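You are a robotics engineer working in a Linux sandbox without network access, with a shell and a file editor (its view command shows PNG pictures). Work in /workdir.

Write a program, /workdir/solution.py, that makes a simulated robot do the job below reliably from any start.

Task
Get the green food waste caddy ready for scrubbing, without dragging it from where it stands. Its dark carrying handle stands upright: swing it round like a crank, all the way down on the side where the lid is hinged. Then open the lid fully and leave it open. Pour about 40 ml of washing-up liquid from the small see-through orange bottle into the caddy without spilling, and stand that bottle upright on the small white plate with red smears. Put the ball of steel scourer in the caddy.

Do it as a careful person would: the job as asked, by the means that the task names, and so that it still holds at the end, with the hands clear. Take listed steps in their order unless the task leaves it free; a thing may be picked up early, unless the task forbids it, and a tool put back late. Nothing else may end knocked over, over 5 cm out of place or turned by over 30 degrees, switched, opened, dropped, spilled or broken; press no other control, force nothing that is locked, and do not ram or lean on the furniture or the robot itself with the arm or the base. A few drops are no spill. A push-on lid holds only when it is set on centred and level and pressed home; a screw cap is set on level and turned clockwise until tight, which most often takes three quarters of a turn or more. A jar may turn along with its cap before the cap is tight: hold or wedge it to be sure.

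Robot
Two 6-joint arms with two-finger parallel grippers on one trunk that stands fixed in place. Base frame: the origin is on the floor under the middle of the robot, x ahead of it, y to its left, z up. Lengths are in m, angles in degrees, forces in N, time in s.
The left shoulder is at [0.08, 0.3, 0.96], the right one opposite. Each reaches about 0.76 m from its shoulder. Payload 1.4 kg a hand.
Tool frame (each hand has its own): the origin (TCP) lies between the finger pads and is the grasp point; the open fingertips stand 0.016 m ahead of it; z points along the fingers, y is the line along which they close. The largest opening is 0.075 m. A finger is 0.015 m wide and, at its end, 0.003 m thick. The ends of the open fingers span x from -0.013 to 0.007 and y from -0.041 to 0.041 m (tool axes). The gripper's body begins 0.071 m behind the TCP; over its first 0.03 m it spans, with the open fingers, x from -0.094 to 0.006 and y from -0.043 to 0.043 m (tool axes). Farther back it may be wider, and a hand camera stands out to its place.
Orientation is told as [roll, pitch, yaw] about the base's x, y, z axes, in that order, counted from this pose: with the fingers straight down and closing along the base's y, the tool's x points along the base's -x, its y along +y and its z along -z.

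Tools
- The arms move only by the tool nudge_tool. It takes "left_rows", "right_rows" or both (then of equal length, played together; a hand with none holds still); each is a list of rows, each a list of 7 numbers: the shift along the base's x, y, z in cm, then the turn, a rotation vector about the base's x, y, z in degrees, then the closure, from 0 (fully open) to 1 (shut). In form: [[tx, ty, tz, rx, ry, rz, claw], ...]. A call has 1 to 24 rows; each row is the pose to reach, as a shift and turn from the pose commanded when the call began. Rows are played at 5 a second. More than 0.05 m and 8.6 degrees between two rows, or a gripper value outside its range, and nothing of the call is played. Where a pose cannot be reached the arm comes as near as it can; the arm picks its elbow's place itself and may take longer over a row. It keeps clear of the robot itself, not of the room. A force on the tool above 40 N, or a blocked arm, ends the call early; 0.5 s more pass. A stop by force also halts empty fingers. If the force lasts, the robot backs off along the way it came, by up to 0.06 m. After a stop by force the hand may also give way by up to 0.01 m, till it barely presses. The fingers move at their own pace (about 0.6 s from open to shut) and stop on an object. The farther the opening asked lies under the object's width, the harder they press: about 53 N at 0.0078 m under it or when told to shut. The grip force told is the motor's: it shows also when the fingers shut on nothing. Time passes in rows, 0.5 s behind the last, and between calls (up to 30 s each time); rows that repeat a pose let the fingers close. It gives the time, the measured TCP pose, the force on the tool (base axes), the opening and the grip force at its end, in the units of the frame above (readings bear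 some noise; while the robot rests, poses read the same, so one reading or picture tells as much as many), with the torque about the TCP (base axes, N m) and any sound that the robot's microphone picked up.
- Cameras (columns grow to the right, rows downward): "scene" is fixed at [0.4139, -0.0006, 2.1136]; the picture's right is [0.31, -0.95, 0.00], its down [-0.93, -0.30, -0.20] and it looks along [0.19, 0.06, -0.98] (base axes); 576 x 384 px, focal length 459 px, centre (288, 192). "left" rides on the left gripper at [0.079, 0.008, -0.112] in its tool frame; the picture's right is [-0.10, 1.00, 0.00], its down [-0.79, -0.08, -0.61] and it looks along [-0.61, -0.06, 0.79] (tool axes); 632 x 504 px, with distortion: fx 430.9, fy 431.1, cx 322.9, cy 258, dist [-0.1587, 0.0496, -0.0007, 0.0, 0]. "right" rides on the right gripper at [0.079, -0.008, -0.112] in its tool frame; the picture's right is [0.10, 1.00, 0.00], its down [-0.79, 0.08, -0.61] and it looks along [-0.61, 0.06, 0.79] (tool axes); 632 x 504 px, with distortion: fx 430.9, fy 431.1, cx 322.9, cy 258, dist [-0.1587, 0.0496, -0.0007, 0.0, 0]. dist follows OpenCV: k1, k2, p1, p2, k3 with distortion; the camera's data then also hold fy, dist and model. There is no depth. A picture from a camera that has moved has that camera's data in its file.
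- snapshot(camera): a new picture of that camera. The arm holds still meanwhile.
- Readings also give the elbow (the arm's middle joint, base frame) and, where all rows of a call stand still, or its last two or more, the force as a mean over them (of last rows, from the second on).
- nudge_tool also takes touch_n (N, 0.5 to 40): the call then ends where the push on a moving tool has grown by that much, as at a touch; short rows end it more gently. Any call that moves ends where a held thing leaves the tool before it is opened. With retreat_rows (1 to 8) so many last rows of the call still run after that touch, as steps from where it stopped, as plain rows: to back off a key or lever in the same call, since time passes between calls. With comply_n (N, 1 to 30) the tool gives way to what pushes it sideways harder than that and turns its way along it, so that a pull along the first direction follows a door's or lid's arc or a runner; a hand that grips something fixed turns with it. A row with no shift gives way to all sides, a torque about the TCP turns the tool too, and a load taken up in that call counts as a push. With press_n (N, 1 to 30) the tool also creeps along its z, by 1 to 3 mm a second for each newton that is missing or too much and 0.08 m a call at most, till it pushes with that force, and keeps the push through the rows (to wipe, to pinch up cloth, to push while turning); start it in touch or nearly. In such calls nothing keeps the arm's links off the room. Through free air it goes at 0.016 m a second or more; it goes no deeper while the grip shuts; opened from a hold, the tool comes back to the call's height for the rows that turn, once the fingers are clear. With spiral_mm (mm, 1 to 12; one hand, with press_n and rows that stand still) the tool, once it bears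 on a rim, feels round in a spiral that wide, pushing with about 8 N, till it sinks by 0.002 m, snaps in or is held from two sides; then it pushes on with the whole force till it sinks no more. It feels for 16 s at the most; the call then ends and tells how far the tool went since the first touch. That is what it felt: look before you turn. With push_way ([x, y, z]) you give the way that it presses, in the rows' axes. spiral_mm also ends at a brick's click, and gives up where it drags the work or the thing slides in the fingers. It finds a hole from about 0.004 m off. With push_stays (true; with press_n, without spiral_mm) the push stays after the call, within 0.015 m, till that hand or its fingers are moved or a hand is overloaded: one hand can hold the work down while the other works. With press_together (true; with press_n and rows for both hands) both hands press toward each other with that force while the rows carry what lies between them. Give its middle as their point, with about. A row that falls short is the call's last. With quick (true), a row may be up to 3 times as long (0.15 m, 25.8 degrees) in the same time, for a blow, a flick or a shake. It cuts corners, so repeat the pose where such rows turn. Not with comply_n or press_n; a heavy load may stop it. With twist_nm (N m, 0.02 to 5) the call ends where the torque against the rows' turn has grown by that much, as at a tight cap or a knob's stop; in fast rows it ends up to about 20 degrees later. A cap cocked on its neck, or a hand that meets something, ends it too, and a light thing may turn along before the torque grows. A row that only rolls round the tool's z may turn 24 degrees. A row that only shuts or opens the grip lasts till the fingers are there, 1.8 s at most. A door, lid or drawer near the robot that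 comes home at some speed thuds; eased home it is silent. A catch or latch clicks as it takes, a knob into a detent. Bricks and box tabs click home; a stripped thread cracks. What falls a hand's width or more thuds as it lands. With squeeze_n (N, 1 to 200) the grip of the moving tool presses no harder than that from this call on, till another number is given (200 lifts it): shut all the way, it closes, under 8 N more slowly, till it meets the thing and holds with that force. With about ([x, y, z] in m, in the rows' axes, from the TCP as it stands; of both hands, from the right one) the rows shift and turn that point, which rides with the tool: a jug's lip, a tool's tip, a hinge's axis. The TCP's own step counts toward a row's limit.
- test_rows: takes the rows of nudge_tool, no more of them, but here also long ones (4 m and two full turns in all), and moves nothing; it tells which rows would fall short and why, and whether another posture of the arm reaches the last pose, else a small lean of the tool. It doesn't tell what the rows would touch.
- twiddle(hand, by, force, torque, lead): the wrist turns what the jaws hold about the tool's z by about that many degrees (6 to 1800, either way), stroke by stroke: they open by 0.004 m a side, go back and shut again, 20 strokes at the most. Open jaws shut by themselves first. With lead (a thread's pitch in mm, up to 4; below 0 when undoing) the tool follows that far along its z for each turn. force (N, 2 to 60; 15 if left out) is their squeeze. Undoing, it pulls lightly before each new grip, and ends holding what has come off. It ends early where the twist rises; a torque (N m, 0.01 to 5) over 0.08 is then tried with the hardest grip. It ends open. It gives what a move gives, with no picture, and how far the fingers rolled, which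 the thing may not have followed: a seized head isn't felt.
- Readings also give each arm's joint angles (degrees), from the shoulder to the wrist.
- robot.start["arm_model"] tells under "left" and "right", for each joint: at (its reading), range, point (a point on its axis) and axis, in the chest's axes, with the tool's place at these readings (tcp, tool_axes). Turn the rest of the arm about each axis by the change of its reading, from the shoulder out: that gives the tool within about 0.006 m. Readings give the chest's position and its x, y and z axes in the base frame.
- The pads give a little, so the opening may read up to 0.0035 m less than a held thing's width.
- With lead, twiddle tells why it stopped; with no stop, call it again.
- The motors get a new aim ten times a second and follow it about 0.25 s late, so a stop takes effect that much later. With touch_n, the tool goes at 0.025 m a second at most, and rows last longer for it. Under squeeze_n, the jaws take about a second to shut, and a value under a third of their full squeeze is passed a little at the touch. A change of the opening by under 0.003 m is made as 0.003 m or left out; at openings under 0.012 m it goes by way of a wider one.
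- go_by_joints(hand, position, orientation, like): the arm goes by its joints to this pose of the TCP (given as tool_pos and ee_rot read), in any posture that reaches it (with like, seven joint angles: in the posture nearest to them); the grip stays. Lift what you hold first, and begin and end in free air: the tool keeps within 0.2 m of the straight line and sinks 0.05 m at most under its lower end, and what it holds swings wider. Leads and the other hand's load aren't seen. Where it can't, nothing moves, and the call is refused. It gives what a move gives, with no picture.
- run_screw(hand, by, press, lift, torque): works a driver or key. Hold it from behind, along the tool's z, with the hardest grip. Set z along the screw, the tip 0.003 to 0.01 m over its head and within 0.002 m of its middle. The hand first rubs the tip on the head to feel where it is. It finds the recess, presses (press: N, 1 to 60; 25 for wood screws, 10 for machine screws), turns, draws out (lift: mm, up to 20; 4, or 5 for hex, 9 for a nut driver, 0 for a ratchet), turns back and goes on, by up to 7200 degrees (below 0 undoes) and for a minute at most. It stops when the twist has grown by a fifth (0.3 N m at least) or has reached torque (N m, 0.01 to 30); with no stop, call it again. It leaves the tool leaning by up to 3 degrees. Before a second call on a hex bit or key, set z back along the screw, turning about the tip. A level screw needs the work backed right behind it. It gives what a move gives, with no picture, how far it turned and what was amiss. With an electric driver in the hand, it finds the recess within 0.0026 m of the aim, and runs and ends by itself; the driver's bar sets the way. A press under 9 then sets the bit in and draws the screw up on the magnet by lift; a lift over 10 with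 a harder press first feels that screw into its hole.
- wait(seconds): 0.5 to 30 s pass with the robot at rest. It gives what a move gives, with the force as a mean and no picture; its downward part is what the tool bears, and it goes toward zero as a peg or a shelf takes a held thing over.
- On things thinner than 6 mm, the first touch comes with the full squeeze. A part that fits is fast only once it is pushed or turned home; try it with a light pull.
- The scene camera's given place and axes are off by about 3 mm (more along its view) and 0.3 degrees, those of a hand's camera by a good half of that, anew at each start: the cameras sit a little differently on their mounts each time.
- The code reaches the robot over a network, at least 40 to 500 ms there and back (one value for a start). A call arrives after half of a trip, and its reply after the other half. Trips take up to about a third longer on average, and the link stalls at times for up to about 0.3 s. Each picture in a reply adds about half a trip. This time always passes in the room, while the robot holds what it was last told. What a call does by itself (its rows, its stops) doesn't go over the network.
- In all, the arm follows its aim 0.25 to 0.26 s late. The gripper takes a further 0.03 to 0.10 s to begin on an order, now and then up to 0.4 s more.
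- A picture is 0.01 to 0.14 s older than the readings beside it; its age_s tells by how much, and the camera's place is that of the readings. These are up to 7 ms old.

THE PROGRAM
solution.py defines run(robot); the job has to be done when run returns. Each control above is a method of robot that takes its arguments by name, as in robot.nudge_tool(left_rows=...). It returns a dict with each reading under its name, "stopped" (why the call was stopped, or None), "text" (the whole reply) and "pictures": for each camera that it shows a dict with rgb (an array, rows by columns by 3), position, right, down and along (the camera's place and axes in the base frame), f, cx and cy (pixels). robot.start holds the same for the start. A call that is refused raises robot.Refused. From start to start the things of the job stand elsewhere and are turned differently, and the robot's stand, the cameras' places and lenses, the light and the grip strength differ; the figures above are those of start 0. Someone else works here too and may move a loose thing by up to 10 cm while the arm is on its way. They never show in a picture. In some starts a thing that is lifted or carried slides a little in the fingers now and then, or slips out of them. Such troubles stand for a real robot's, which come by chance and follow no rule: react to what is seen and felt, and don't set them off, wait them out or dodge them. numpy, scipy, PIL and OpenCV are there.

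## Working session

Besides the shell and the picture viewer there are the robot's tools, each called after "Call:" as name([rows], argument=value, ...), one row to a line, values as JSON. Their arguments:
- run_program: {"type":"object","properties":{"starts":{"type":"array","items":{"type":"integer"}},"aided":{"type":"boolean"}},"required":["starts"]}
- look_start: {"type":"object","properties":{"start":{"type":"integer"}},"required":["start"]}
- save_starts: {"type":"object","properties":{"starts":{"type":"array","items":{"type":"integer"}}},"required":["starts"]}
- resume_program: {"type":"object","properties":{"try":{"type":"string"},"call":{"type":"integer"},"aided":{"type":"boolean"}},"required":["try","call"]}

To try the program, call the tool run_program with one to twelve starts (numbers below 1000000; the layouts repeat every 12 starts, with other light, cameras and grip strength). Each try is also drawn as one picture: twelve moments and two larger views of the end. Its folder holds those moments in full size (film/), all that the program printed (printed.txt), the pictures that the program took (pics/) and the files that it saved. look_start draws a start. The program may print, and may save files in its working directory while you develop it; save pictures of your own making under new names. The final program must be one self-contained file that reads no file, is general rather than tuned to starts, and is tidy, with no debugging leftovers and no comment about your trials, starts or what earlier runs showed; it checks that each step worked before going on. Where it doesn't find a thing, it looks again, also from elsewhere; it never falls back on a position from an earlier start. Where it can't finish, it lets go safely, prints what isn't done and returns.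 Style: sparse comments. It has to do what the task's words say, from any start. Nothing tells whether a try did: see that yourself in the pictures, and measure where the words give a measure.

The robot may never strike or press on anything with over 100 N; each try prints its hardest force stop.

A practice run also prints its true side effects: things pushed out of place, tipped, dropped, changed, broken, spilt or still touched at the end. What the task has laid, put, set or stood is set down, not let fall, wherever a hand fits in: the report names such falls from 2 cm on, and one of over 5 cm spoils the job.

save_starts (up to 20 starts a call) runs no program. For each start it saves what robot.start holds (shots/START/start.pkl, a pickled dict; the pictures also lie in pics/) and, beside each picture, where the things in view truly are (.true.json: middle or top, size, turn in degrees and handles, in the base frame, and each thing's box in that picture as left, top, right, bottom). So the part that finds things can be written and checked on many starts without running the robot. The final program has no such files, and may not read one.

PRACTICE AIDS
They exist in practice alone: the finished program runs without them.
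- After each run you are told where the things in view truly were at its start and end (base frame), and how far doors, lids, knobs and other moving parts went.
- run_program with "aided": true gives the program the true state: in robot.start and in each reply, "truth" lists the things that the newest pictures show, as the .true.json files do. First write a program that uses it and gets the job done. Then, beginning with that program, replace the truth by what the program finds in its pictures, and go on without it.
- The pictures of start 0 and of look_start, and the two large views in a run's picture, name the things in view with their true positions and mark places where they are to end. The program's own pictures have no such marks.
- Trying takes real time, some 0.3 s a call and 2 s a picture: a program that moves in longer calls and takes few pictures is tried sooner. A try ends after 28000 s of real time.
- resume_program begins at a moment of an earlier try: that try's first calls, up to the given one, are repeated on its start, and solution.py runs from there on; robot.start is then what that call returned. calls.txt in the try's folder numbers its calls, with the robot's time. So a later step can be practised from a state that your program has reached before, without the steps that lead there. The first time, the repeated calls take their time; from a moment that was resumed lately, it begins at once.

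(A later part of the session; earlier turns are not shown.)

View /workdir/m.png

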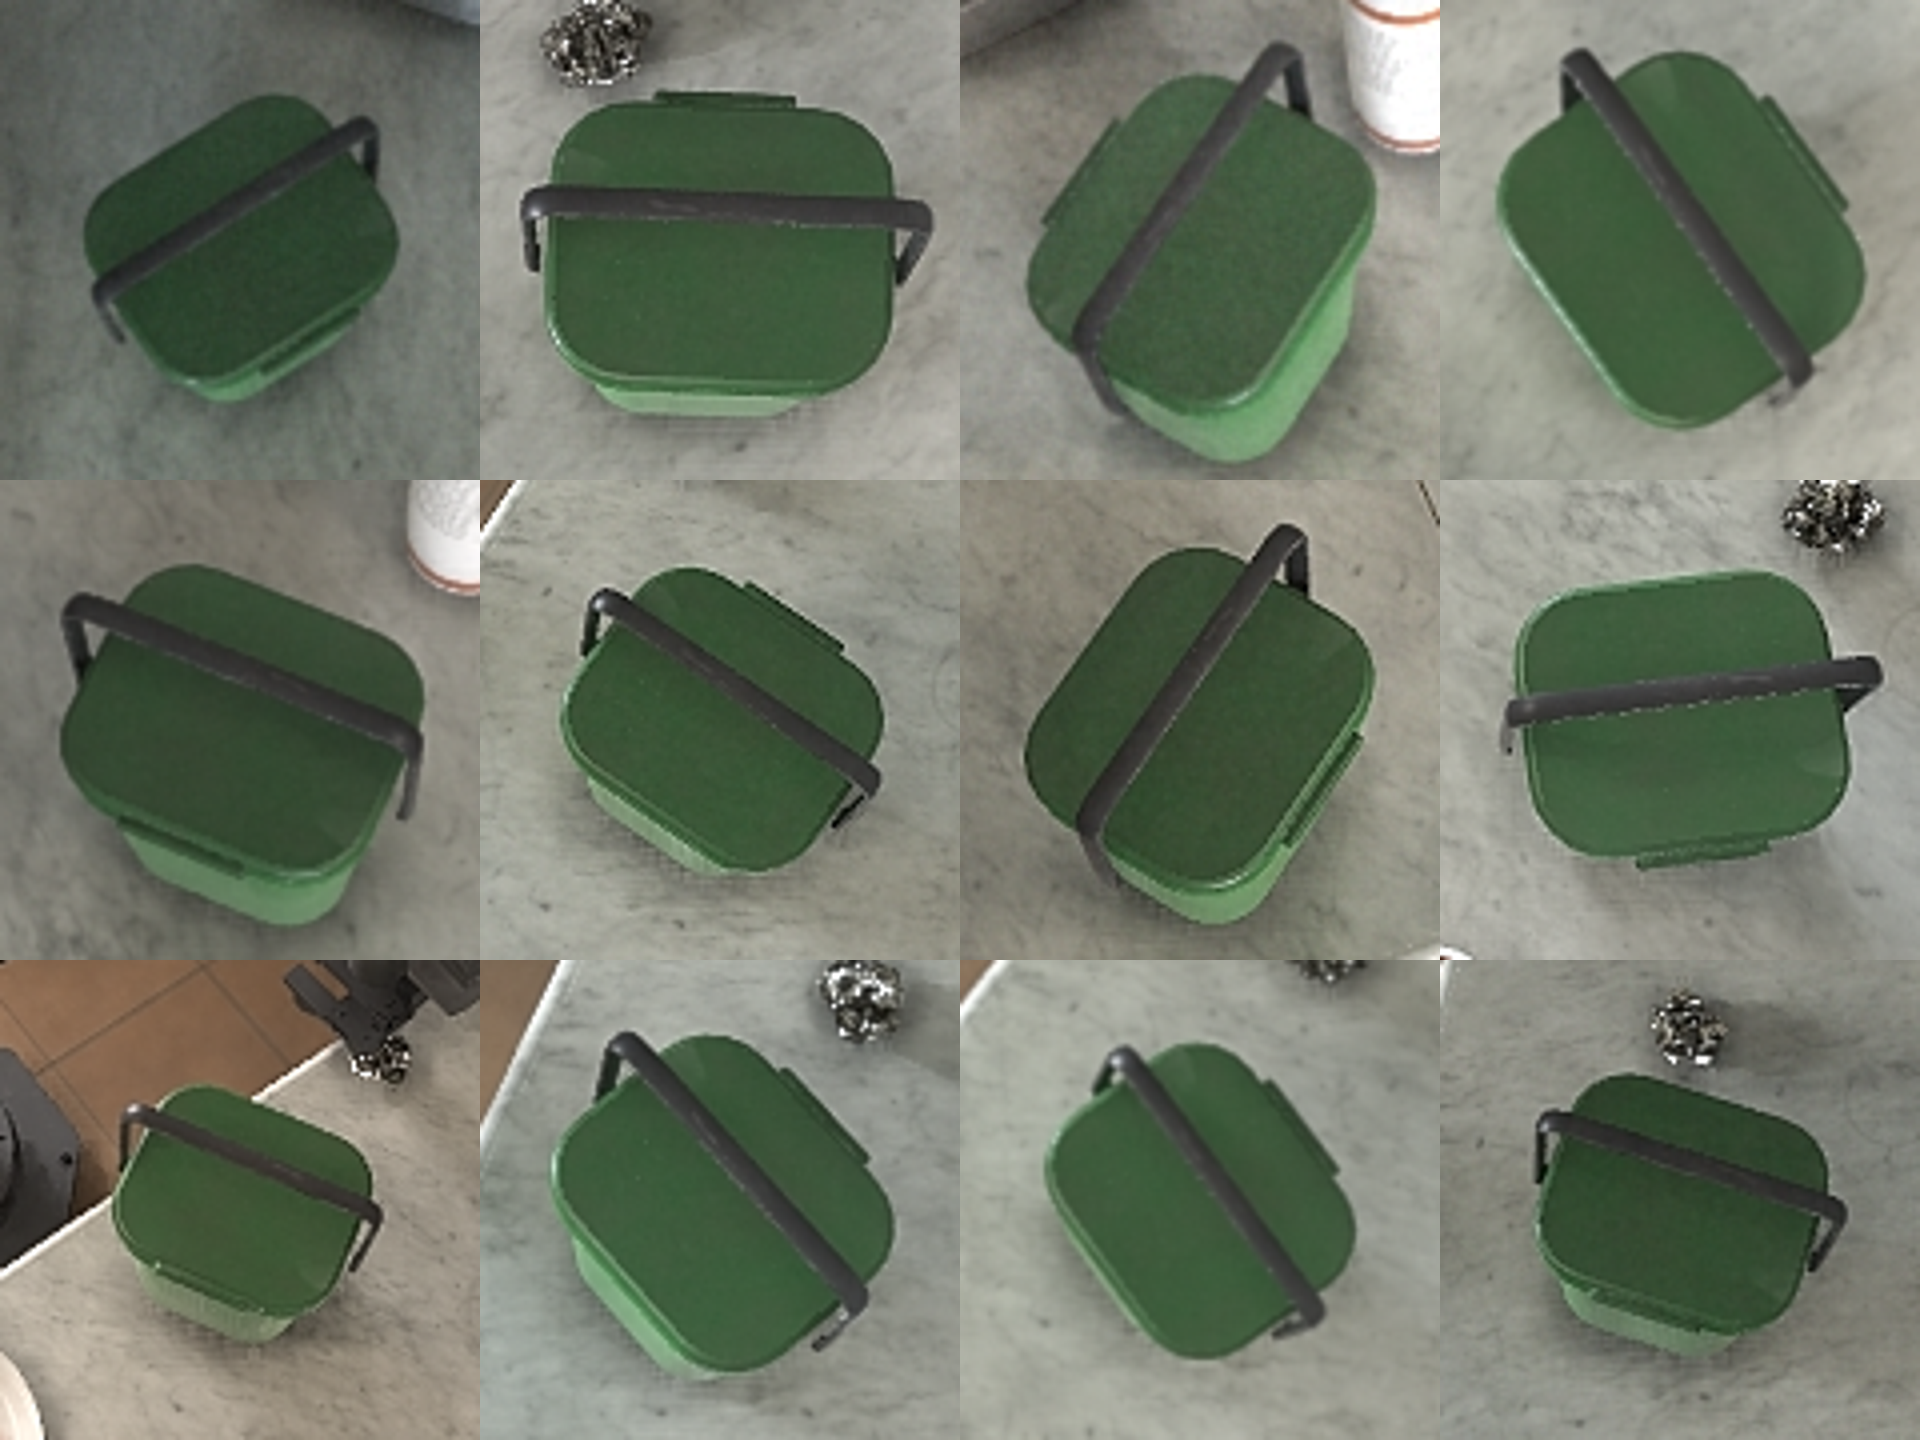

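Call:
save_starts(starts=[12,13,14,15,16,17,18,19,20,21,22,23,24,25,26,27,28,29,30,31])

```text
shots/12: start.pkl, pics/000_scene.true.json, pics/000_right.true.json, pics/000_left.true.json
shots/13: start.pkl, pics/000_scene.true.json, pics/000_right.true.json, pics/000_left.true.json
shots/14: start.pkl, pics/000_scene.true.json, pics/000_right.true.json, pics/000_left.true.json
shots/15: start.pkl, pics/000_scene.true.json, pics/000_right.true.json, pics/000_left.true.json
shots/16: start.pkl, pics/000_scene.true.json, pics/000_right.true.json, pics/000_left.true.json
shots/17: start.pkl, pics/000_scene.true.json, pics/000_right.true.json, pics/000_left.true.json
shots/18: start.pkl, pics/000_scene.true.json, pics/000_right.true.json, pics/000_left.true.json
shots/19: start.pkl, pics/000_scene.true.json, pics/000_right.true.json, pics/000_left.true.json
shots/20: start.pkl, pics/000_scene.true.json, pics/000_right.true.json, pics/000_left.true.json
shots/21: start.pkl, pics/000_scene.true.json, pics/000_right.true.json, pics/000_left.true.json
shots/22: start.pkl, pics/000_scene.true.json, pics/000_right.true.json, pics/000_left.true.json
shots/23: start.pkl, pics/000_scene.true.json, pics/000_right.true.json, pics/000_left.true.json
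shots/24: start.pkl, pics/000_scene.true.json, pics/000_right.true.json, pics/000_left.true.json
shots/25: start.pkl, pics/000_scene.true.json, pics/000_right.true.json, pics/000_left.true.json
shots/26: start.pkl, pics/000_scene.true.json, pics/000_right.true.json, pics/000_left.true.json
shots/27: start.pkl, pics/000_scene.true.json, pics/000_right.true.json, pics/000_left.true.json
shots/28: start.pkl, pics/000_scene.true.json, pics/000_right.true.json, pics/000_left.true.json
shots/29: start.pkl, pics/000_scene.true.json, pics/000_right.true.json, pics/000_left.true.json
shots/30: start.pkl, pics/000_scene.true.json, pics/000_right.true.json, pics/000_left.true.json
shots/31: start.pkl, pics/000_scene.true.json, pics/000_right.true.json, pics/000_left.true.json
```

```bash
cd /workdir; cat > tab.py <<'E'
import json,pickle,sys,numpy as np
for i in map(int,sys.argv[1:]):
    d=pickle.load(open(f'shots/{i}/start.pkl','rb'))
    T={t['name']:t for t in json.load(open(f'shots/{i}/pics/000_scene.true.json'))['things']}
    g=lambda n:T[n]['centre'][:2] if n in T else None
    print(i,i%12,'cam',np.round(d['pictures']['scene']['position'],2),'cad',g('food waste caddy'),T['food waste caddy']['yaw'],'bot',g('washing-up liquid bottle'),'pl',g('side plate'),'sc',g('steel scourer'),np.round(d['left_tool_pos'],2),np.round(d['right_tool_pos'],2))
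E
python3 tab.py 0 12 24 1 13 25 2 14 26 3 15 27 4 16 28 5 17 29 6 18 30 7 19 31 8 20 9 21 10 22 11 23
python3 -c "
from PIL import Image
import json
W=Image.new('RGB',(400*4,400*3))
for i in range(12):
    T={t['name']:t for t in json.load(open(f'shots/{i}/pics/000_scene.true.json'))['things']}
    b=T['washing-up liquid bottle']['box']; cx,cy=(b[0]+b[2])//2,(b[1]+b[3])//2
    W.paste(Image.open(f'shots/{i}/pics/000_scene.png').crop((cx-40,cy-40,cx+40,cy+40)).resize((400,400),Image.BICUBIC),(400*(i%4),400*(i//4)))
W.save('m.png')
"
```

```text
0 0 cam [ 0.41 -0.    2.11] cad [0.691, 0.137] -39.0 bot [0.638, -0.152] pl [0.454, -0.181] sc [0.516, 0.335] [0.31 0.3  0.89] [ 0.3  -0.3   0.89]
12 0 cam [ 0.74 -0.17  2.08] cad [0.691, 0.137] -39.0 bot [0.638, -0.152] pl [0.454, -0.181] sc [0.516, 0.335] [0.31 0.3  0.89] [ 0.3  -0.3   0.89]
24 0 cam [ 0.45 -0.22  2.08] cad [0.691, 0.137] -39.0 bot [0.638, -0.152] pl [0.454, -0.181] sc [0.516, 0.335] [0.31 0.3  0.88] [ 0.3  -0.3   0.88]
1 1 cam [ 0.4  -0.22  2.05] cad [0.527, 0.021] 163.0 bot [0.65, -0.192] pl [0.467, -0.234] sc [0.511, 0.192] [0.31 0.3  0.88] [ 0.3  -0.3   0.88]
13 1 cam [ 0.41 -0.1   2.07] cad [0.527, 0.021] 163.0 bot [0.65, -0.192] pl [0.467, -0.234] sc [0.511, 0.192] [0.31 0.3  0.88] [ 0.31 -0.3   0.88]
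25 1 cam [0.47 0.29 2.02] cad [0.527, 0.021] 163.0 bot [0.65, -0.192] pl [0.467, -0.234] sc [0.511, 0.192] [0.31 0.3  0.88] [ 0.3  -0.3   0.88]
2 2 cam [0.24 0.12 2.05] cad [0.678, 0.025] 119.0 bot [0.657, -0.205] pl [0.459, -0.243] sc [0.524, 0.172] [0.31 0.3  0.89] [ 0.3  -0.25  0.88]
14 2 cam [0.31 0.19 2.06] cad [0.678, 0.025] 119.0 bot [0.657, -0.205] pl [0.459, -0.243] sc [0.524, 0.172] [0.31 0.3  0.89] [ 0.3  -0.25  0.88]
26 2 cam [0.23 0.03 2.06] cad [0.678, 0.025] 119.0 bot [0.657, -0.205] pl [0.459, -0.243] sc [0.524, 0.172] [0.31 0.3  0.88] [ 0.3  -0.25  0.88]
3 3 cam [ 0.43 -0.11  2.07] cad [0.544, 0.055] 105.0 bot [0.659, -0.207] pl [0.456, -0.239] sc [0.569, 0.271] [0.31 0.3  0.89] [ 0.3  -0.24  0.88]
15 3 cam [ 0.52 -0.21  2.05] cad [0.544, 0.055] 105.0 bot [0.659, -0.207] pl [0.457, -0.24] sc [0.569, 0.271] [0.31 0.3  0.89] [ 0.3  -0.24  0.88]
27 3 cam [0.27 0.15 2.04] cad [0.544, 0.055] 105.0 bot [0.659, -0.207] pl [0.457, -0.24] sc [0.569, 0.271] [0.31 0.3  0.89] [ 0.3  -0.25  0.88]
4 4 cam [ 0.21 -0.    2.06] cad [0.597, 0.0] -118.0 bot [0.643, -0.289] pl [0.448, -0.252] sc [0.501, 0.257] [0.31 0.3  0.88] [ 0.29 -0.38  0.88]
16 4 cam [0.26 0.04 2.08] cad [0.597, 0.0] -118.0 bot [0.643, -0.289] pl [0.448, -0.252] sc [0.501, 0.257] [0.31 0.3  0.88] [ 0.29 -0.38  0.88]
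28 4 cam [0.29 0.17 2.06] cad [0.597, 0.0] -118.0 bot [0.643, -0.289] pl [0.448, -0.252] sc [0.501, 0.257] [0.31 0.3  0.89] [ 0.29 -0.38  0.88]
5 5 cam [ 0.54 -0.25  2.06] cad [0.516, 0.024] 177.0 bot [0.588, -0.332] pl [0.43, -0.3] sc [0.395, 0.235] [0.3  0.3  1.03] [ 0.24 -0.46  1.03]
17 5 cam [ 0.54 -0.15  2.08] cad [0.516, 0.024] 177.0 bot [0.588, -0.332] pl [0.43, -0.3] sc [0.395, 0.235] [0.3  0.3  1.03] [ 0.24 -0.46  1.03]
29 5 cam [ 0.48 -0.25  2.07] cad [0.516, 0.024] 177.0 bot [0.588, -0.332] pl [0.43, -0.3] sc [0.395, 0.235] [0.3  0.3  1.03] [ 0.24 -0.46  1.03]
6 6 cam [0.28 0.06 2.05] cad [0.634, -0.008] -54.0 bot [0.814, -0.249] pl [0.597, -0.284] sc [0.584, 0.192] [0.4  0.3  0.89] [ 0.4  -0.3   0.88]
18 6 cam [ 0.58 -0.27  2.1 ] cad [0.634, -0.008] -54.0 bot [0.814, -0.249] pl [0.597, -0.284] sc [0.584, 0.192] [0.4  0.3  0.89] [ 0.4  -0.3   0.88]
30 6 cam [ 0.36 -0.06  2.09] cad [0.634, -0.008] -54.0 bot [0.814, -0.249] pl [0.597, -0.284] sc [0.584, 0.192] [0.4  0.3  0.89] [ 0.4  -0.3   0.88]
7 7 cam [ 0.72 -0.1   2.08] cad [0.629, 0.09] 72.0 bot [0.603, -0.241] pl [0.418, -0.187] sc [0.544, 0.264] [0.31 0.3  1.03] [ 0.24 -0.46  1.03]
19 7 cam [ 0.13 -0.1   2.04] cad [0.629, 0.09] 72.0 bot [0.603, -0.241] pl [0.418, -0.187] sc [0.544, 0.264] [0.31 0.3  1.03] [ 0.24 -0.46  1.03]
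31 7 cam [ 0.39 -0.13  2.11] cad [0.629, 0.09] 72.0 bot [0.603, -0.241] pl [0.418, -0.187] sc [0.544, 0.264] [0.31 0.3  1.03] [ 0.24 -0.46  1.03]
8 8 cam [ 0.79 -0.24  2.  ] cad [0.56, 0.049] 29.0 bot [0.737, -0.237] pl [0.539, -0.237] sc [0.486, 0.272] [0.4  0.3  0.88] [ 0.31 -0.3   0.88]
20 8 cam [0.46 0.16 2.05] cad [0.56, 0.049] 29.0 bot [0.737, -0.237] pl [0.539, -0.237] sc [0.486, 0.272] [0.4  0.3  0.88] [ 0.31 -0.3   0.88]
9 9 cam [ 0.49 -0.32  2.05] cad [0.507, -0.014] 155.0 bot [0.661, -0.263] pl [0.489, -0.278] sc [0.539, 0.193] [0.31 0.3  0.88] [ 0.31 -0.3   0.88]Traceback (most recent call last):
  File "/workdir/tab.py", line 6, in <module>
    print(i,i%12,'cam',np.round(d['pictures']['scene']['position'],2),'cad',g('food waste caddy'),T['food waste caddy']['yaw'],'bot',g('washing-up liquid bottle'),'pl',g('side plate'),'sc',g('steel scourer'),np.round(d['left_tool_pos'],2),np.round(d['right_tool_pos'],2))
                                                                                                  ~^^^^^^^^^^^^^^^^^^^^
KeyError: 'food waste caddy'
```

View /workdir/m.png

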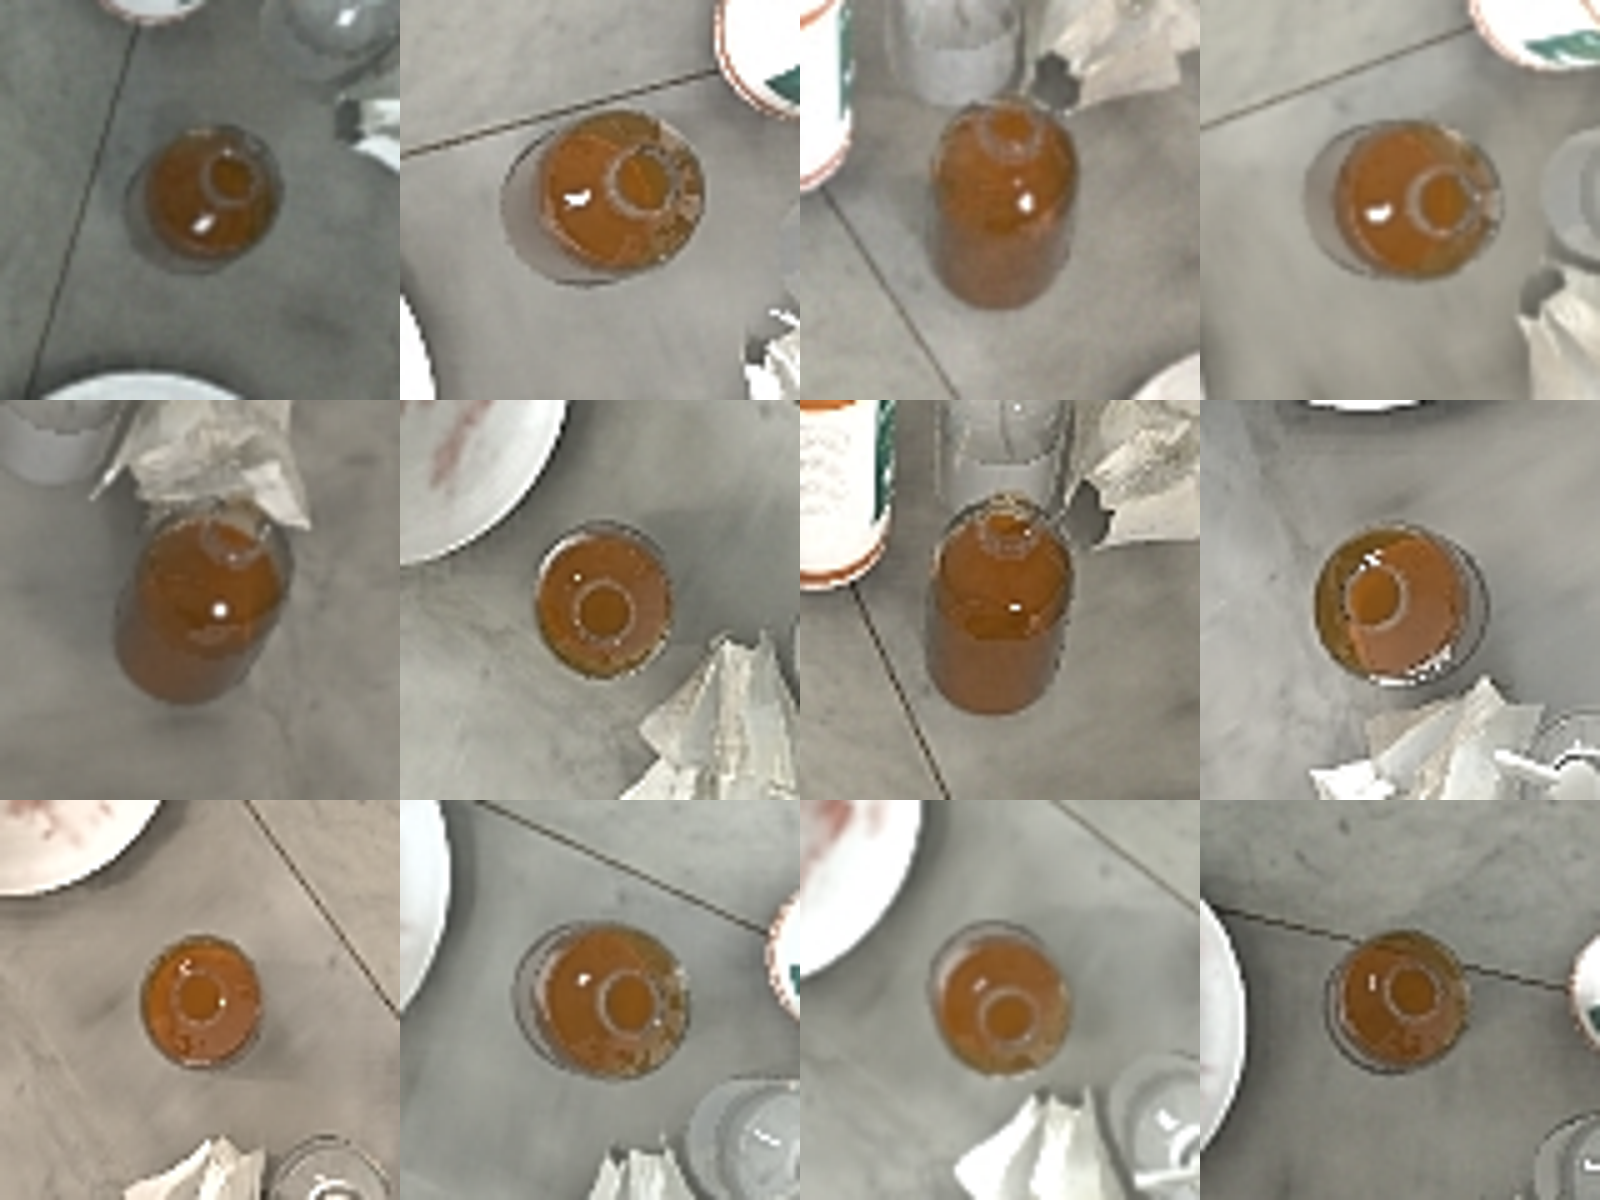

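```bash
cd /workdir; cat > kin0.py <<'E'
import pickle,numpy as np
from scipy.spatial.transform import Rotation as Rot
np.set_printoptions(precision=4,suppress=True,linewidth=160)
for s in (0,5,6):
  d=pickle.load(open(f'shots/{s}/start.pkl','rb'))
  for h in ('left','right'):
    m=d['arm_model'][h]
    P=np.array(m['point']);A=np.array(m['axis']);q=np.array(m['at']);tcp=np.array(m['tcp']);R=np.array(m['tool_axes']).T
    tgt=np.array([0,0,0,90,0,90,0.])
    P=P.copy();A=A.copy()
    for j in range(7):
        if j==2: continue
        r=Rot.from_rotvec(A[j]/np.linalg.norm(A[j])*np.radians(tgt[j]-q[j])).as_matrix()
        for k in range(j+1,7):
            P[k]=P[j]+r@(P[k]-P[j]);A[k]=r@A[k]
        tcp=P[j]+r@(tcp-P[j]);R=r@R
    print(s,h);print(np.hstack([P,A]));print(tcp,R.T.ravel())
E
python3 kin0.py | head -60
```

```text
0 left
[[ 0.06    0.3    -0.0409  0.      0.     -1.    ]
 [ 0.08    0.3     0.      0.0001  1.      0.    ]
 [ 0.08    0.3     0.      0.      0.      0.    ]
 [ 0.08    0.3     0.264   0.0001  1.     -0.    ]
 [ 0.325   0.3     0.324   0.0001  1.      0.    ]
 [ 0.399   0.3     0.3635 -0.      0.      1.    ]
 [ 0.4343  0.3     0.324  -1.      0.0001 -0.0001]]
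[0.5652 0.2999 0.28  ] [ 0.     -0.     -1.      0.0002  1.     -0.0001  1.     -0.0001  0.0001]
0 right
[[ 0.06   -0.3    -0.0409  0.      0.      1.    ]
 [ 0.08   -0.2999  0.      0.      1.      0.    ]
 [ 0.08   -0.2999  0.      0.      0.      0.    ]
 [ 0.08   -0.3     0.264   0.      1.      0.    ]
 [ 0.325  -0.3     0.324   0.      1.      0.    ]
 [ 0.3991 -0.3001  0.3635  0.0001 -0.     -1.    ]
 [ 0.4343 -0.3     0.324   1.     -0.0001  0.0001]]
[ 0.5654 -0.3     0.28  ] [ 0.0001 -0.     -1.      0.0001  1.     -0.      1.     -0.0001  0.0001]
5 left
[[ 0.06    0.3    -0.0409  0.      0.     -1.    ]
 [ 0.08    0.3     0.     -0.0001  1.      0.    ]
 [ 0.08    0.3     0.      0.      0.      0.    ]
 [ 0.08    0.3     0.264  -0.0001  1.     -0.    ]
 [ 0.325   0.3     0.324  -0.0001  1.     -0.    ]
 [ 0.399   0.3     0.3636 -0.     -0.      1.    ]
 [ 0.4343  0.3     0.324  -1.      0.      0.0001]]
[0.5653 0.3    0.28  ] [-0.      0.     -1.     -0.      1.      0.0001  1.     -0.     -0.0001]
5 right
[[ 0.06   -0.3    -0.0409  0.      0.      1.    ]
 [ 0.08   -0.3     0.     -0.      1.0001  0.    ]
 [ 0.08   -0.3     0.      0.      0.      0.    ]
 [ 0.08   -0.3     0.264  -0.      1.0001 -0.    ]
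 [ 0.325  -0.3     0.324  -0.      1.0001 -0.    ]
 [ 0.399  -0.3     0.3635  0.      0.     -1.0001]
 [ 0.4343 -0.3     0.324   1.      0.      0.0001]]
[ 0.5654 -0.3     0.28  ] [-0.     -0.     -1.      0.      1.     -0.      1.      0.      0.0001]
6 left
[[ 0.06    0.3    -0.0409  0.      0.     -1.    ]
 [ 0.08    0.3     0.     -0.0001  1.      0.    ]
 [ 0.08    0.3     0.      0.      0.      0.    ]
 [ 0.08    0.3     0.264  -0.0001  1.      0.    ]
 [ 0.325   0.3     0.324  -0.0001  1.      0.    ]
 [ 0.399   0.3     0.3635  0.0001  0.      1.    ]
 [ 0.4343  0.3     0.324  -1.      0.      0.0001]]
[0.5653 0.3    0.28  ] [-0.0001 -0.     -1.      0.      1.     -0.      1.     -0.     -0.0001]
6 right
[[ 0.06   -0.3    -0.0409  0.      0.      1.    ]
 [ 0.08   -0.2999  0.      0.      1.      0.    ]
 [ 0.08   -0.2999  0.      0.      0.      0.    ]
 [ 0.08   -0.3     0.264   0.      1.      0.    ]
 [ 0.325  -0.2999  0.324   0.      1.      0.    ]
 [ 0.399  -0.3     0.3635 -0.      0.     -1.    ]
 [ 0.4343 -0.3     0.324   1.      0.0001 -0.    ]]
[ 0.5653 -0.3     0.28  ] [-0.     -0.0001 -1.     -0.0001  1.      0.      1.      0.0001 -0.    ]
```

```bash
mkdir -p /workdir/dev && cd /workdir && cat > dev/base.py <<'E'
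import numpy as np
import cv2
from scipy.spatial.transform import Rotation as Rot

SIDE = {"left": 1.0, "right": -1.0}
DOWN = np.diag([-1.0, 1.0, -1.0])
Q_LO = np.array([-148.0, -88, 16, -88, 2, -118])
Q_HI = np.array([173.0, 118, 175, 88, 178, 118])
UPPER, FORE, FORE_BEND = 0.264, np.hypot(0.245, 0.06), np.arctan2(0.06, 0.245)
UP = np.array([0.0, 0.0, 1.0])


def unit(v):
    v = np.asarray(v, float)
    return v / np.linalg.norm(v, axis=-1, keepdims=True)


def turn(axis, deg):
    return Rot.from_rotvec(np.multiply.outer(np.radians(deg), unit(axis))).as_matrix()


def aim(yaw, dip, roll=0.0):
    """Tool axes for fingers that point to `yaw`, `dip` below the level; at roll 0 the camera hangs below."""
    a = np.stack(np.broadcast_arrays(yaw, dip, roll), -1).astype(float)
    m = Rot.from_euler("ZYX", a.reshape(-1, 3), degrees=True).as_matrix()
    return (m @ np.array([[0.0, 0, 1], [0, 1, 0], [-1, 0, 0]])).reshape(a.shape[:-1] + (3, 3))


def ik(hand, p, R):
    """Joint angles for tool poses, and the degrees left to the nearest limit (below 0: out of reach)."""
    s = -SIDE[hand]
    w = p - 0.1663 * R[..., 2] - 0.044 * R[..., 0] - np.array([0.06, 0.3 * SIDE[hand], 0.96])
    a1 = np.arctan2(w[..., 1], w[..., 0])
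    c, n = np.cos(a1), np.sin(a1)
    z = R[..., 2]
    a5 = np.arcsin(np.clip(n * z[..., 0] - c * z[..., 1], -1, 1))
    phi = np.arctan2(-z[..., 2], c * z[..., 0] + n * z[..., 1])
    u = np.hypot(w[..., 0], w[..., 1]) - 0.02 - 0.074 * np.cos(phi)
    v = w[..., 2] + 0.074 * np.sin(phi)
    cb = (u * u + v * v - UPPER ** 2 - FORE ** 2) / (2 * UPPER * FORE)
    bend = np.arccos(np.clip(cb, -1, 1))
    a2 = np.arctan2(u, v) - np.arctan2(FORE * np.sin(bend), UPPER + FORE * np.cos(bend))
    a3 = bend + FORE_BEND
    a4 = (phi - a2 - a3 + 1.5 * np.pi) % (2 * np.pi) - np.pi
    k = np.stack([c * np.sin(phi), n * np.sin(phi), np.cos(phi)], -1)
    a6 = np.arctan2((k * R[..., 1]).sum(-1), -(k * R[..., 0]).sum(-1))
    q = np.degrees(np.stack([s * a1, a2, a3, a4, np.pi / 2 + s * a5, s * a6], -1))
    room = np.minimum(q - Q_LO, Q_HI - q).min(-1)
    return q, np.where(cb > 1, np.minimum(room, -2 - 100 * (cb - 1)), room)


def fk(hand, q):
    """Tool pose, and the places of shoulder, elbow, wrist and hand joint."""
    s = -SIDE[hand]
    q = np.asarray(q, float)
    R = turn(UP, s * q[..., 0])
    shoulder = np.array([0.06, 0.3 * SIDE[hand], 0.96]) + 0.02 * R[..., 0]
    R = R @ turn([0, 1, 0], q[..., 1])
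    elbow = shoulder + UPPER * R[..., 2]
    R = R @ turn([0, 1, 0], q[..., 2] - 90)
    wrist = elbow + 0.245 * R[..., 0] + 0.06 * R[..., 2]
    R = R @ turn([0, 1, 0], q[..., 3])
    joint = wrist + 0.074 * R[..., 0]
    R = R @ turn(UP, -s * (q[..., 4] - 90)) @ turn([1, 0, 0], s * q[..., 5]) @ aim(0, 0)
    return joint + 0.1663 * R[..., 2] + 0.044 * R[..., 0], R, np.stack([shoulder, elbow, wrist, joint], -2)


def rotvec(R):
    return Rot.from_matrix(R).as_rotvec(degrees=True)
E
cat > t.py <<'E'
import sys; sys.path.insert(0,'dev')
from base import *
import pickle
np.set_printoptions(precision=4,suppress=True,linewidth=160)
for s in (0,5,4):
  d=pickle.load(open(f'shots/{s}/start.pkl','rb'))
  for h in ('left','right'):
    q=np.delete(d[h+'_joint angles'],2)
    p,R,J=fk(h,q)
    R2=Rot.from_euler('xyz',d[h+'_ee_rot'],degrees=True).as_matrix()@DOWN
    print(p-d[h+'_tool_pos'],rotvec(R@R2.T),ik(h,p,R)[0]-q,J[1]-d[h+'_elbow'])
rng=np.random.default_rng(0)
q=rng.uniform([-60,-20,30,-80,10,-110],[60,60,120,30,170,110],(1000,6))
for h in SIDE:
    p,R,_=fk(h,q); q2,m=ik(h,p,R); print(np.mean(np.abs(q2-q).max(1)<1e-6))
for x in (0.45,0.5,0.55,0.6,0.65,0.7,0.75,0.8):
    out=[]
    for z in (0.92,1.0,1.05,1.13,1.2):
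        d=np.arange(-60,120); q,m=ik('right',np.array([x,-0.3,z]),aim(0,d)); ok=d[m>0]
        out.append((int(ok.min()),int(ok.max())) if len(ok) else None)
    print(x,out)
E
python3 t.py
```

```text
[ 0.0002 -0.0001  0.0004] [ 0.0002 -0.0986  0.    ] [ 0.  0.  0. -0.  0.  0.] [-0.0003 -0.0005 -0.0005]
[ 0.      0.0001 -0.0001] [ 0.0021 -0.     -0.    ] [ 0.  0.  0. -0.  0.  0.] [ 0.0003 -0.0001  0.0006]
[-0.0004 -0.0002 -0.0001] [-0.0011 -0.0014  0.    ] [-0. -0.  0. -0.  0. -0.] [-0.     -0.0003  0.0002]
[0.0002 0.0003 0.    ] [ 0.0255 -0.0381  0.0003] [-0. -0. -0.  0.  0. -0.] [ 0.0003  0.0004 -0.0003]
[-0.0002 -0.0002 -0.0001] [ 0.0003 -0.0007  0.    ] [-0. -0. -0.  0.  0. -0.] [0.0004 0.0002 0.0005]
[-0.0002 -0.0001  0.0002] [ 0.0154  0.0104 -0.0004] [-0.  0.  0. -0.  0.  0.] [-0.0005 -0.0001 -0.0002]
0.987
0.987
0.45 [(2, 98), (-10, 85), (-18, 77), (-30, 62), (-40, 48)]
0.5 [(0, 90), (-11, 79), (-18, 71), (-30, 57), (-39, 43)]
0.55 [(-4, 80), (-13, 70), (-20, 63), (-30, 49), (-40, 36)]
0.6 [(-8, 69), (-17, 60), (-23, 53), (-33, 41), (-42, 29)]
0.65 [(-13, 58), (-21, 50), (-26, 44), (-36, 32), (-45, 21)]
0.7 [(-19, 47), (-27, 39), (-32, 33), (-42, 23), (-52, 12)]
0.75 [(-30, 35), (-37, 28), (-43, 22), (-60, 12), (-60, 0)]
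0.8 [(-34, 20), (-40, 13), (-43, 8), (-43, -5), (-34, -24)]
```

```bash
cd /workdir && cat > dev/rig0.py <<'E'


class Rig:
    def __init__(self, robot):
        self.robot, self.now = robot, robot.start
        self.cmd = {h: self.pose(h) for h in SIDE}
        self.claw = {h: 0.0 for h in SIDE}

    def pose(self, hand):
        R = Rot.from_euler("xyz", self.now[hand + "_ee_rot"], degrees=True).as_matrix() @ DOWN
        return np.array(self.now[hand + "_tool_pos"], float), R

    def joints(self, hand):
        return np.delete(np.array(self.now[hand + "_joint angles"], float), 2)

    def play(self, paths, **opts):
        n = max(len(v) for v in paths.values())
        for i in range(0, n, 24):
            args, ends = {}, {}
            for h, path in paths.items():
                p0, R0 = self.cmd[h]
                part = [path[min(k, len(path) - 1)] for k in range(i, min(i + 24, n))]
                args[h + "_rows"] = [[*map(float, 100 * (p - p0)), *map(float, rotvec(R @ R0.T)), float(c)] for p, R, c in part]
                ends[h] = part[-1]
            self.now = self.robot.nudge_tool(**args, **opts)
            for h, (p, R, c) in ends.items():
                self.cmd[h], self.claw[h] = (p, R), c
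            if self.now["stopped"]:
                print("STOP", self.now["stopped"])
                for h in paths:
                    self.cmd[h] = self.pose(h)
                return False
        return True

    def line(self, hand, goals, step=0.03, deg=7.0, claw=None):
        p0, R0 = self.cmd[hand]
        c = self.claw[hand] if claw is None else claw
        out = []
        for p, R in goals:
            p = np.asarray(p, float)
            w = rotvec(R @ R0.T)
            n = int(max(1, np.ceil(np.linalg.norm(p - p0) / step), np.ceil(np.linalg.norm(w) / deg)))
            out += [(p0 + (p - p0) * k / n, Rot.from_rotvec(w * k / n, degrees=True).as_matrix() @ R0, c) for k in range(1, n + 1)]
            p0, R0 = p, R
        return out

    def arc(self, hand, p, R, step=0.04, deg=7.5):
        q0, (q1, room) = ik(hand, *self.cmd[hand])[0], ik(hand, np.asarray(p, float), R)
        if room < 0: print("unreachable", hand, p, q1)
        P, Rs, _ = fk(hand, np.linspace(q0, q1, 100))
        cost = np.maximum(np.linalg.norm(np.diff(P, axis=0), axis=1) / step,
                          np.linalg.norm(rotvec(Rs[1:] @ Rs[:-1].transpose(0, 2, 1)), axis=1) / deg)
        s = np.r_[0, np.cumsum(cost)]
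        t = np.interp(np.linspace(0, s[-1], int(s[-1]) + 2)[1:], s, np.linspace(0, 1, 100))
        P, Rs, _ = fk(hand, q0 + t[:, None] * (q1 - q0))
        return [(a, b, self.claw[hand]) for a, b in zip(P, Rs)]

    def report(self, tag):
        for h in SIDE:
            p, R = self.pose(h)
            print(tag, h, "t", self.now["time_s"], "p", p, "err mm", np.round(1000 * (p - self.cmd[h][0]), 1), "deg", np.round(rotvec(R @ self.cmd[h][1].T), 1),
                  "F", self.now[h + "_contact_force"], "gap", self.now[h + "_finger_gap"])
E
cat > dev/e1.py <<'E'


def run(robot):
    import pickle
    g = Rig(robot)
    g.play({h: g.line(h, [(g.cmd[h][0] + [-0.02, 0, 0.17], g.cmd[h][1])]) for h in SIDE})
    print(g.now["text"]); print(g.now.keys(), g.now["pictures"].keys())
    g.report("up")
    g.play({"left": g.arc("left", [0.42, 0.2, 1.12], aim(-25, 55)), "right": g.arc("right", [0.45, -0.2, 1.05], aim(15, 45))})
    g.report("look")
    for c in ("left", "right", "scene"):
        r = robot.snapshot(camera=c)
    print(r["text"], r.keys())
    g.play({"left": g.arc("left", [0.55, 0.13, 1.09], aim(-5, 48)), "right": g.arc("right", [0.56, -0.165, 0.99], aim(12, 40))})
    g.report("look2")
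    for c in ("left", "right", "scene"):
        r = robot.snapshot(camera=c)
    g.play({h: g.line(h, [(g.cmd[h][0] + [-0.12, 0, 0.1], g.cmd[h][1])]) for h in SIDE})
    g.play({"left": g.arc("left", [0.40, 0.15, 1.15], aim(-75, 40)), "right": g.arc("right", [0.50, -0.2, 1.15], aim(0, 20))})
    g.report("look3")
    for c in ("left", "right", "scene"):
        r = robot.snapshot(camera=c)
    g.play({"right": g.arc("right", [0.50, -0.2, 1.15], aim(0, 20, 90))})
    for c in ("left", "right", "scene"):
        r = robot.snapshot(camera=c)
    g.play({"right": g.arc("right", [0.50, -0.2, 1.15], aim(0, 20, -90))})
    for c in ("left", "right", "scene"):
        r = robot.snapshot(camera=c)
E
cat dev/base.py dev/rig0.py dev/e1.py > solution.py
```

```text
(no output)
```

Call:
run_program(starts=[0], aided=true)

```text
start 0: the program ran to its end; ended at 26 s after 23 calls; force stops 0; side effects: none; picture: runs/003_start0/film.png
truly, at the start (base frame, m): food waste caddy handle middle [0.691, 0.137, 1.105], turned to 0.0 degrees (shut -94.0, open 94.0); food waste caddy lid middle [0.69, 0.136, 1.065], turned to -0.0 degrees (shut 0.0, open 108.0); washing-up liquid bottle middle [0.638, -0.152, 0.969], turned 17.0 degrees; food waste caddy middle [0.691, 0.137, 0.979], turned -39.0 degrees; side plate middle [0.454, -0.181, 0.91], turned 5.0 degrees; steel scourer middle [0.516, 0.335, 0.912], turned 87.0 degrees; right pan cupboard door middle [0.402, 0.116, 0.51], turned to 0.0 degrees (shut 0.0, open 108.0); crumpled paper towel middle [0.751, -0.267, 0.918], its own corners [[0.705, -0.213, 0.9], [0.807, -0.304, 0.892], [0.825, -0.269, 0.9], [0.715, -0.204, 0.902]], 55% lying open
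truly, at the end (base frame, m): food waste caddy handle middle [0.691, 0.137, 1.105], turned to 0.0 degrees (shut -94.0, open 94.0); food waste caddy lid middle [0.69, 0.136, 1.065], turned to -0.0 degrees (shut 0.0, open 108.0); washing-up liquid bottle middle [0.638, -0.152, 0.969], turned 17.0 degrees; food waste caddy middle [0.691, 0.137, 0.979], turned -39.0 degrees; side plate middle [0.454, -0.181, 0.91], turned 5.0 degrees; steel scourer middle [0.516, 0.335, 0.912], turned 87.0 degrees; soap pump middle [0.753, -0.196, 1.056], slid to -0.0 (shut 0.0, open 0.009); powder lid middle [0.767, -0.095, 1.124], turned -18.0 degrees; clear soap dispenser middle [0.758, -0.191, 0.972], turned -70.0 degrees; scouring powder canister middle [0.767, -0.095, 1.013], turned -18.0 degrees; crumpled paper towel middle [0.751, -0.267, 0.918], its own corners [[0.705, -0.213, 0.9], [0.807, -0.304, 0.892], [0.825, -0.269, 0.9], [0.715, -0.204, 0.902]], 55% lying open; creased paper towel middle [0.829, -0.237, 0.932], its own corners [[0.825, -0.175, 0.9], [0.862, -0.266, 0.9], [0.881, -0.289, 0.961], [0.811, -0.197, 0.973]], 29% lying open
truly, parts that move: food waste caddy handle turns from -94 (shut) to 94 (open) degrees: 0 at the start, 0 to 0 on the way, 0 at the end; food waste caddy lid turns from 0 (shut) to 108 (open) degrees: -0 at the start, -0 to -0 on the way, -0 at the end; right pan cupboard door turns from 0 (shut) to 108 (open) degrees: 0 at the start, 0 to 0 on the way, 0 at the end; soap pump slides from 0 (shut) to 9 (open) mm: -0 at the start, -0 to -0 on the way, -0 at the end
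.0859, 0.3002, 1.2239]
left hand out of reach, approached as far as the arm can: row 6 (row 6: joint 4 at its end (1 is at the shoulder); short by 0.02 m and 0.0 degrees)
right_tool_pos: [0.2868, -0.3014, 1.0294]
right_ee_rot: [0.0, 1.0, 0.1]
right_contact_force: [-0.9, -0.3, -2.0]
right_moment: [0.01, -0.06, 0.04]
right_finger_gap: 0.0749
right_gripper_force: 0.1
right_joint angles: [-0.3, 1.5, 0.0, 92.0, 87.5, 90.0, -0.4]
right_elbow: [0.0869, -0.3, 1.2242]
right hand out of reach, approached as far as the arm can: row 6 (row 6: joint 4 at its end (1 is at the shoulder); short by 0.022 m and 0.0 degrees)
left joints allow a turn about the tool's z of: [90.0, -90.0]
right joints allow a turn about the tool's z of: [80.0, -80.0]
chest position: [0.0, -0.0001, 0.96]
chest axes: [[1.0, 0.0, 0.0], [0.0, 1.0, 0.0], [0.0, 0.0, 1.0]]
dict_keys(['stopped', 'text', 'time_s', 'left_tool_pos', 'left_ee_rot', 'left_contact_force', 'left_moment', 'left_finger_gap', 'left_gripper_force', 'left_joint angles', 'left_elbow', 'left hand out of reach, approached as far as the arm can', 'right_tool_pos', 'right_ee_rot', 'right_contact_force', 'right_moment', 'right_finger_gap', 'right_gripper_force', 'right_joint angles', 'right_elbow', 'right hand out of reach, approached as far as the arm can', "left joints allow a turn about the tool's z of", "right joints allow a turn about the tool's z of", 'chest position', 'chest axes', 'truth', 'pictures']) dict_keys([])
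up left t 1.9 p [0.2878 0.2999 1.0316] err mm [  1.3  -0.2 -24. ] deg [ 0.1  0.8 -0.2] F [-1.1, -0.6, -2.8] gap 0.0749
up right t 1.9 p [ 0.2868 -0.3014  1.0294] err mm [  3.1  -0.2 -25.9] deg [-0.   0.6 -0. ] F [-0.9, -0.3, -2.0] gap 0.0749
look left t 4.0 p [0.4189 0.2027 1.1001] err mm [ -1.1   2.7 -19.9] deg [0.1 0.1 0.5] F [-5.6, 2.3, -5.9] gap 0.0749
look right t 4.0 p [ 0.4517 -0.201   1.026 ] err mm [  1.7  -1.  -24. ] deg [-0.1  0.3 -0.2] F [5.2, 0.4, 3.1] gap 0.0749
taken dict_keys(['stopped', 'text', 'taken', 'truth', 'pictures'])
look2 left t 6.8 p [0.5499 0.1311 1.0731] err mm [ -0.1   1.1 -16.9] deg [-0.2 -0.2 -0.2] F [0.1, 1.1, 0.2] gap 0.0749
look2 right t 6.8 p [ 0.5567 -0.1648  0.9657] err mm [ -3.3   0.2 -24.3] deg [0.  0.5 0.4] F [-5.3, -1.2, -1.4] gap 0.0749
look3 left t 12.7 p [0.4029 0.1486 1.1263] err mm [  2.9  -1.4 -23.7] deg [0.2 0.6 0.4] F [2.2, -0.1, 1.4] gap 0.0749
look3 right t 12.7 p [ 0.5024 -0.1977  1.1265] err mm [  2.4   2.3 -23.5] deg [-0.1  0.5  0.3] F [2.2, 0.4, 1.5] gap 0.0749
```

```bash
cd /workdir; ls runs/003_start0 runs/003_start0/pics | tr '\n' ' '; cat runs/003_start0/calls.txt | cut -c1-150 | head -8; cat > dev/mont.py <<'E'
import sys,glob
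from PIL import Image, ImageDraw
# usage: mont.py cols scale files...
cols=int(sys.argv[1]); sc=float(sys.argv[2]); fs=sys.argv[3:]
ims=[]
for f in fs:
    im=Image.open(f).convert('RGB')
    if ('left' in f or 'right' in f) and 'pics' in f: im=im.rotate(180)
    im=im.resize((int(im.width*sc),int(im.height*sc)),Image.BICUBIC)
    ImageDraw.Draw(im).text((3,3),'/'.join(f.split('/')[-3::2]),fill=(255,255,0)); ims.append(im)
w=max(i.width for i in ims);h=max(i.height for i in ims)
W=Image.new('RGB',(w*cols,h*((len(ims)+cols-1)//cols)))
for k,i in enumerate(ims): W.paste(i,(w*(k%cols),h*(k//cols)))
W.save('/workdir/m.png')
E
python3 dev/mont.py 3 1 $(ls runs/003_start0/pics/*.png | sed -n 4,12p)
```

```text
runs/003_start0: calls.txt film film.png pics printed.txt solution.py  runs/003_start0/pics: 000_left.json 000_left.png 000_right.json 000_right.png 000_scene.json 000_scene.png 003_left.json 003_left.png 004_right.json 004_right.png 005_scene.json 005_scene.png 007_left.json 007_left.png 008_right.json 008_right.png 009_scene.json 009_scene.png 012_left.json 012_left.png 014_right.json 014_right.png 015_scene.json 015_scene.png 017_left.json 017_left.png 018_right.json 018_right.png 019_scene.json 019_scene.png 023_left.json 023_left.png 024_right.json 024_right.png 025_scene.json 025_scene.png 1 1.9 s nudge_tool
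2 4.0 s nudge_tool
3 4.3 s snapshot
4 4.7 s snapshot
5 5.1 s snapshot
6 6.8 s nudge_tool
7 7.1 s snapshot
8 7.5 s snapshot
```

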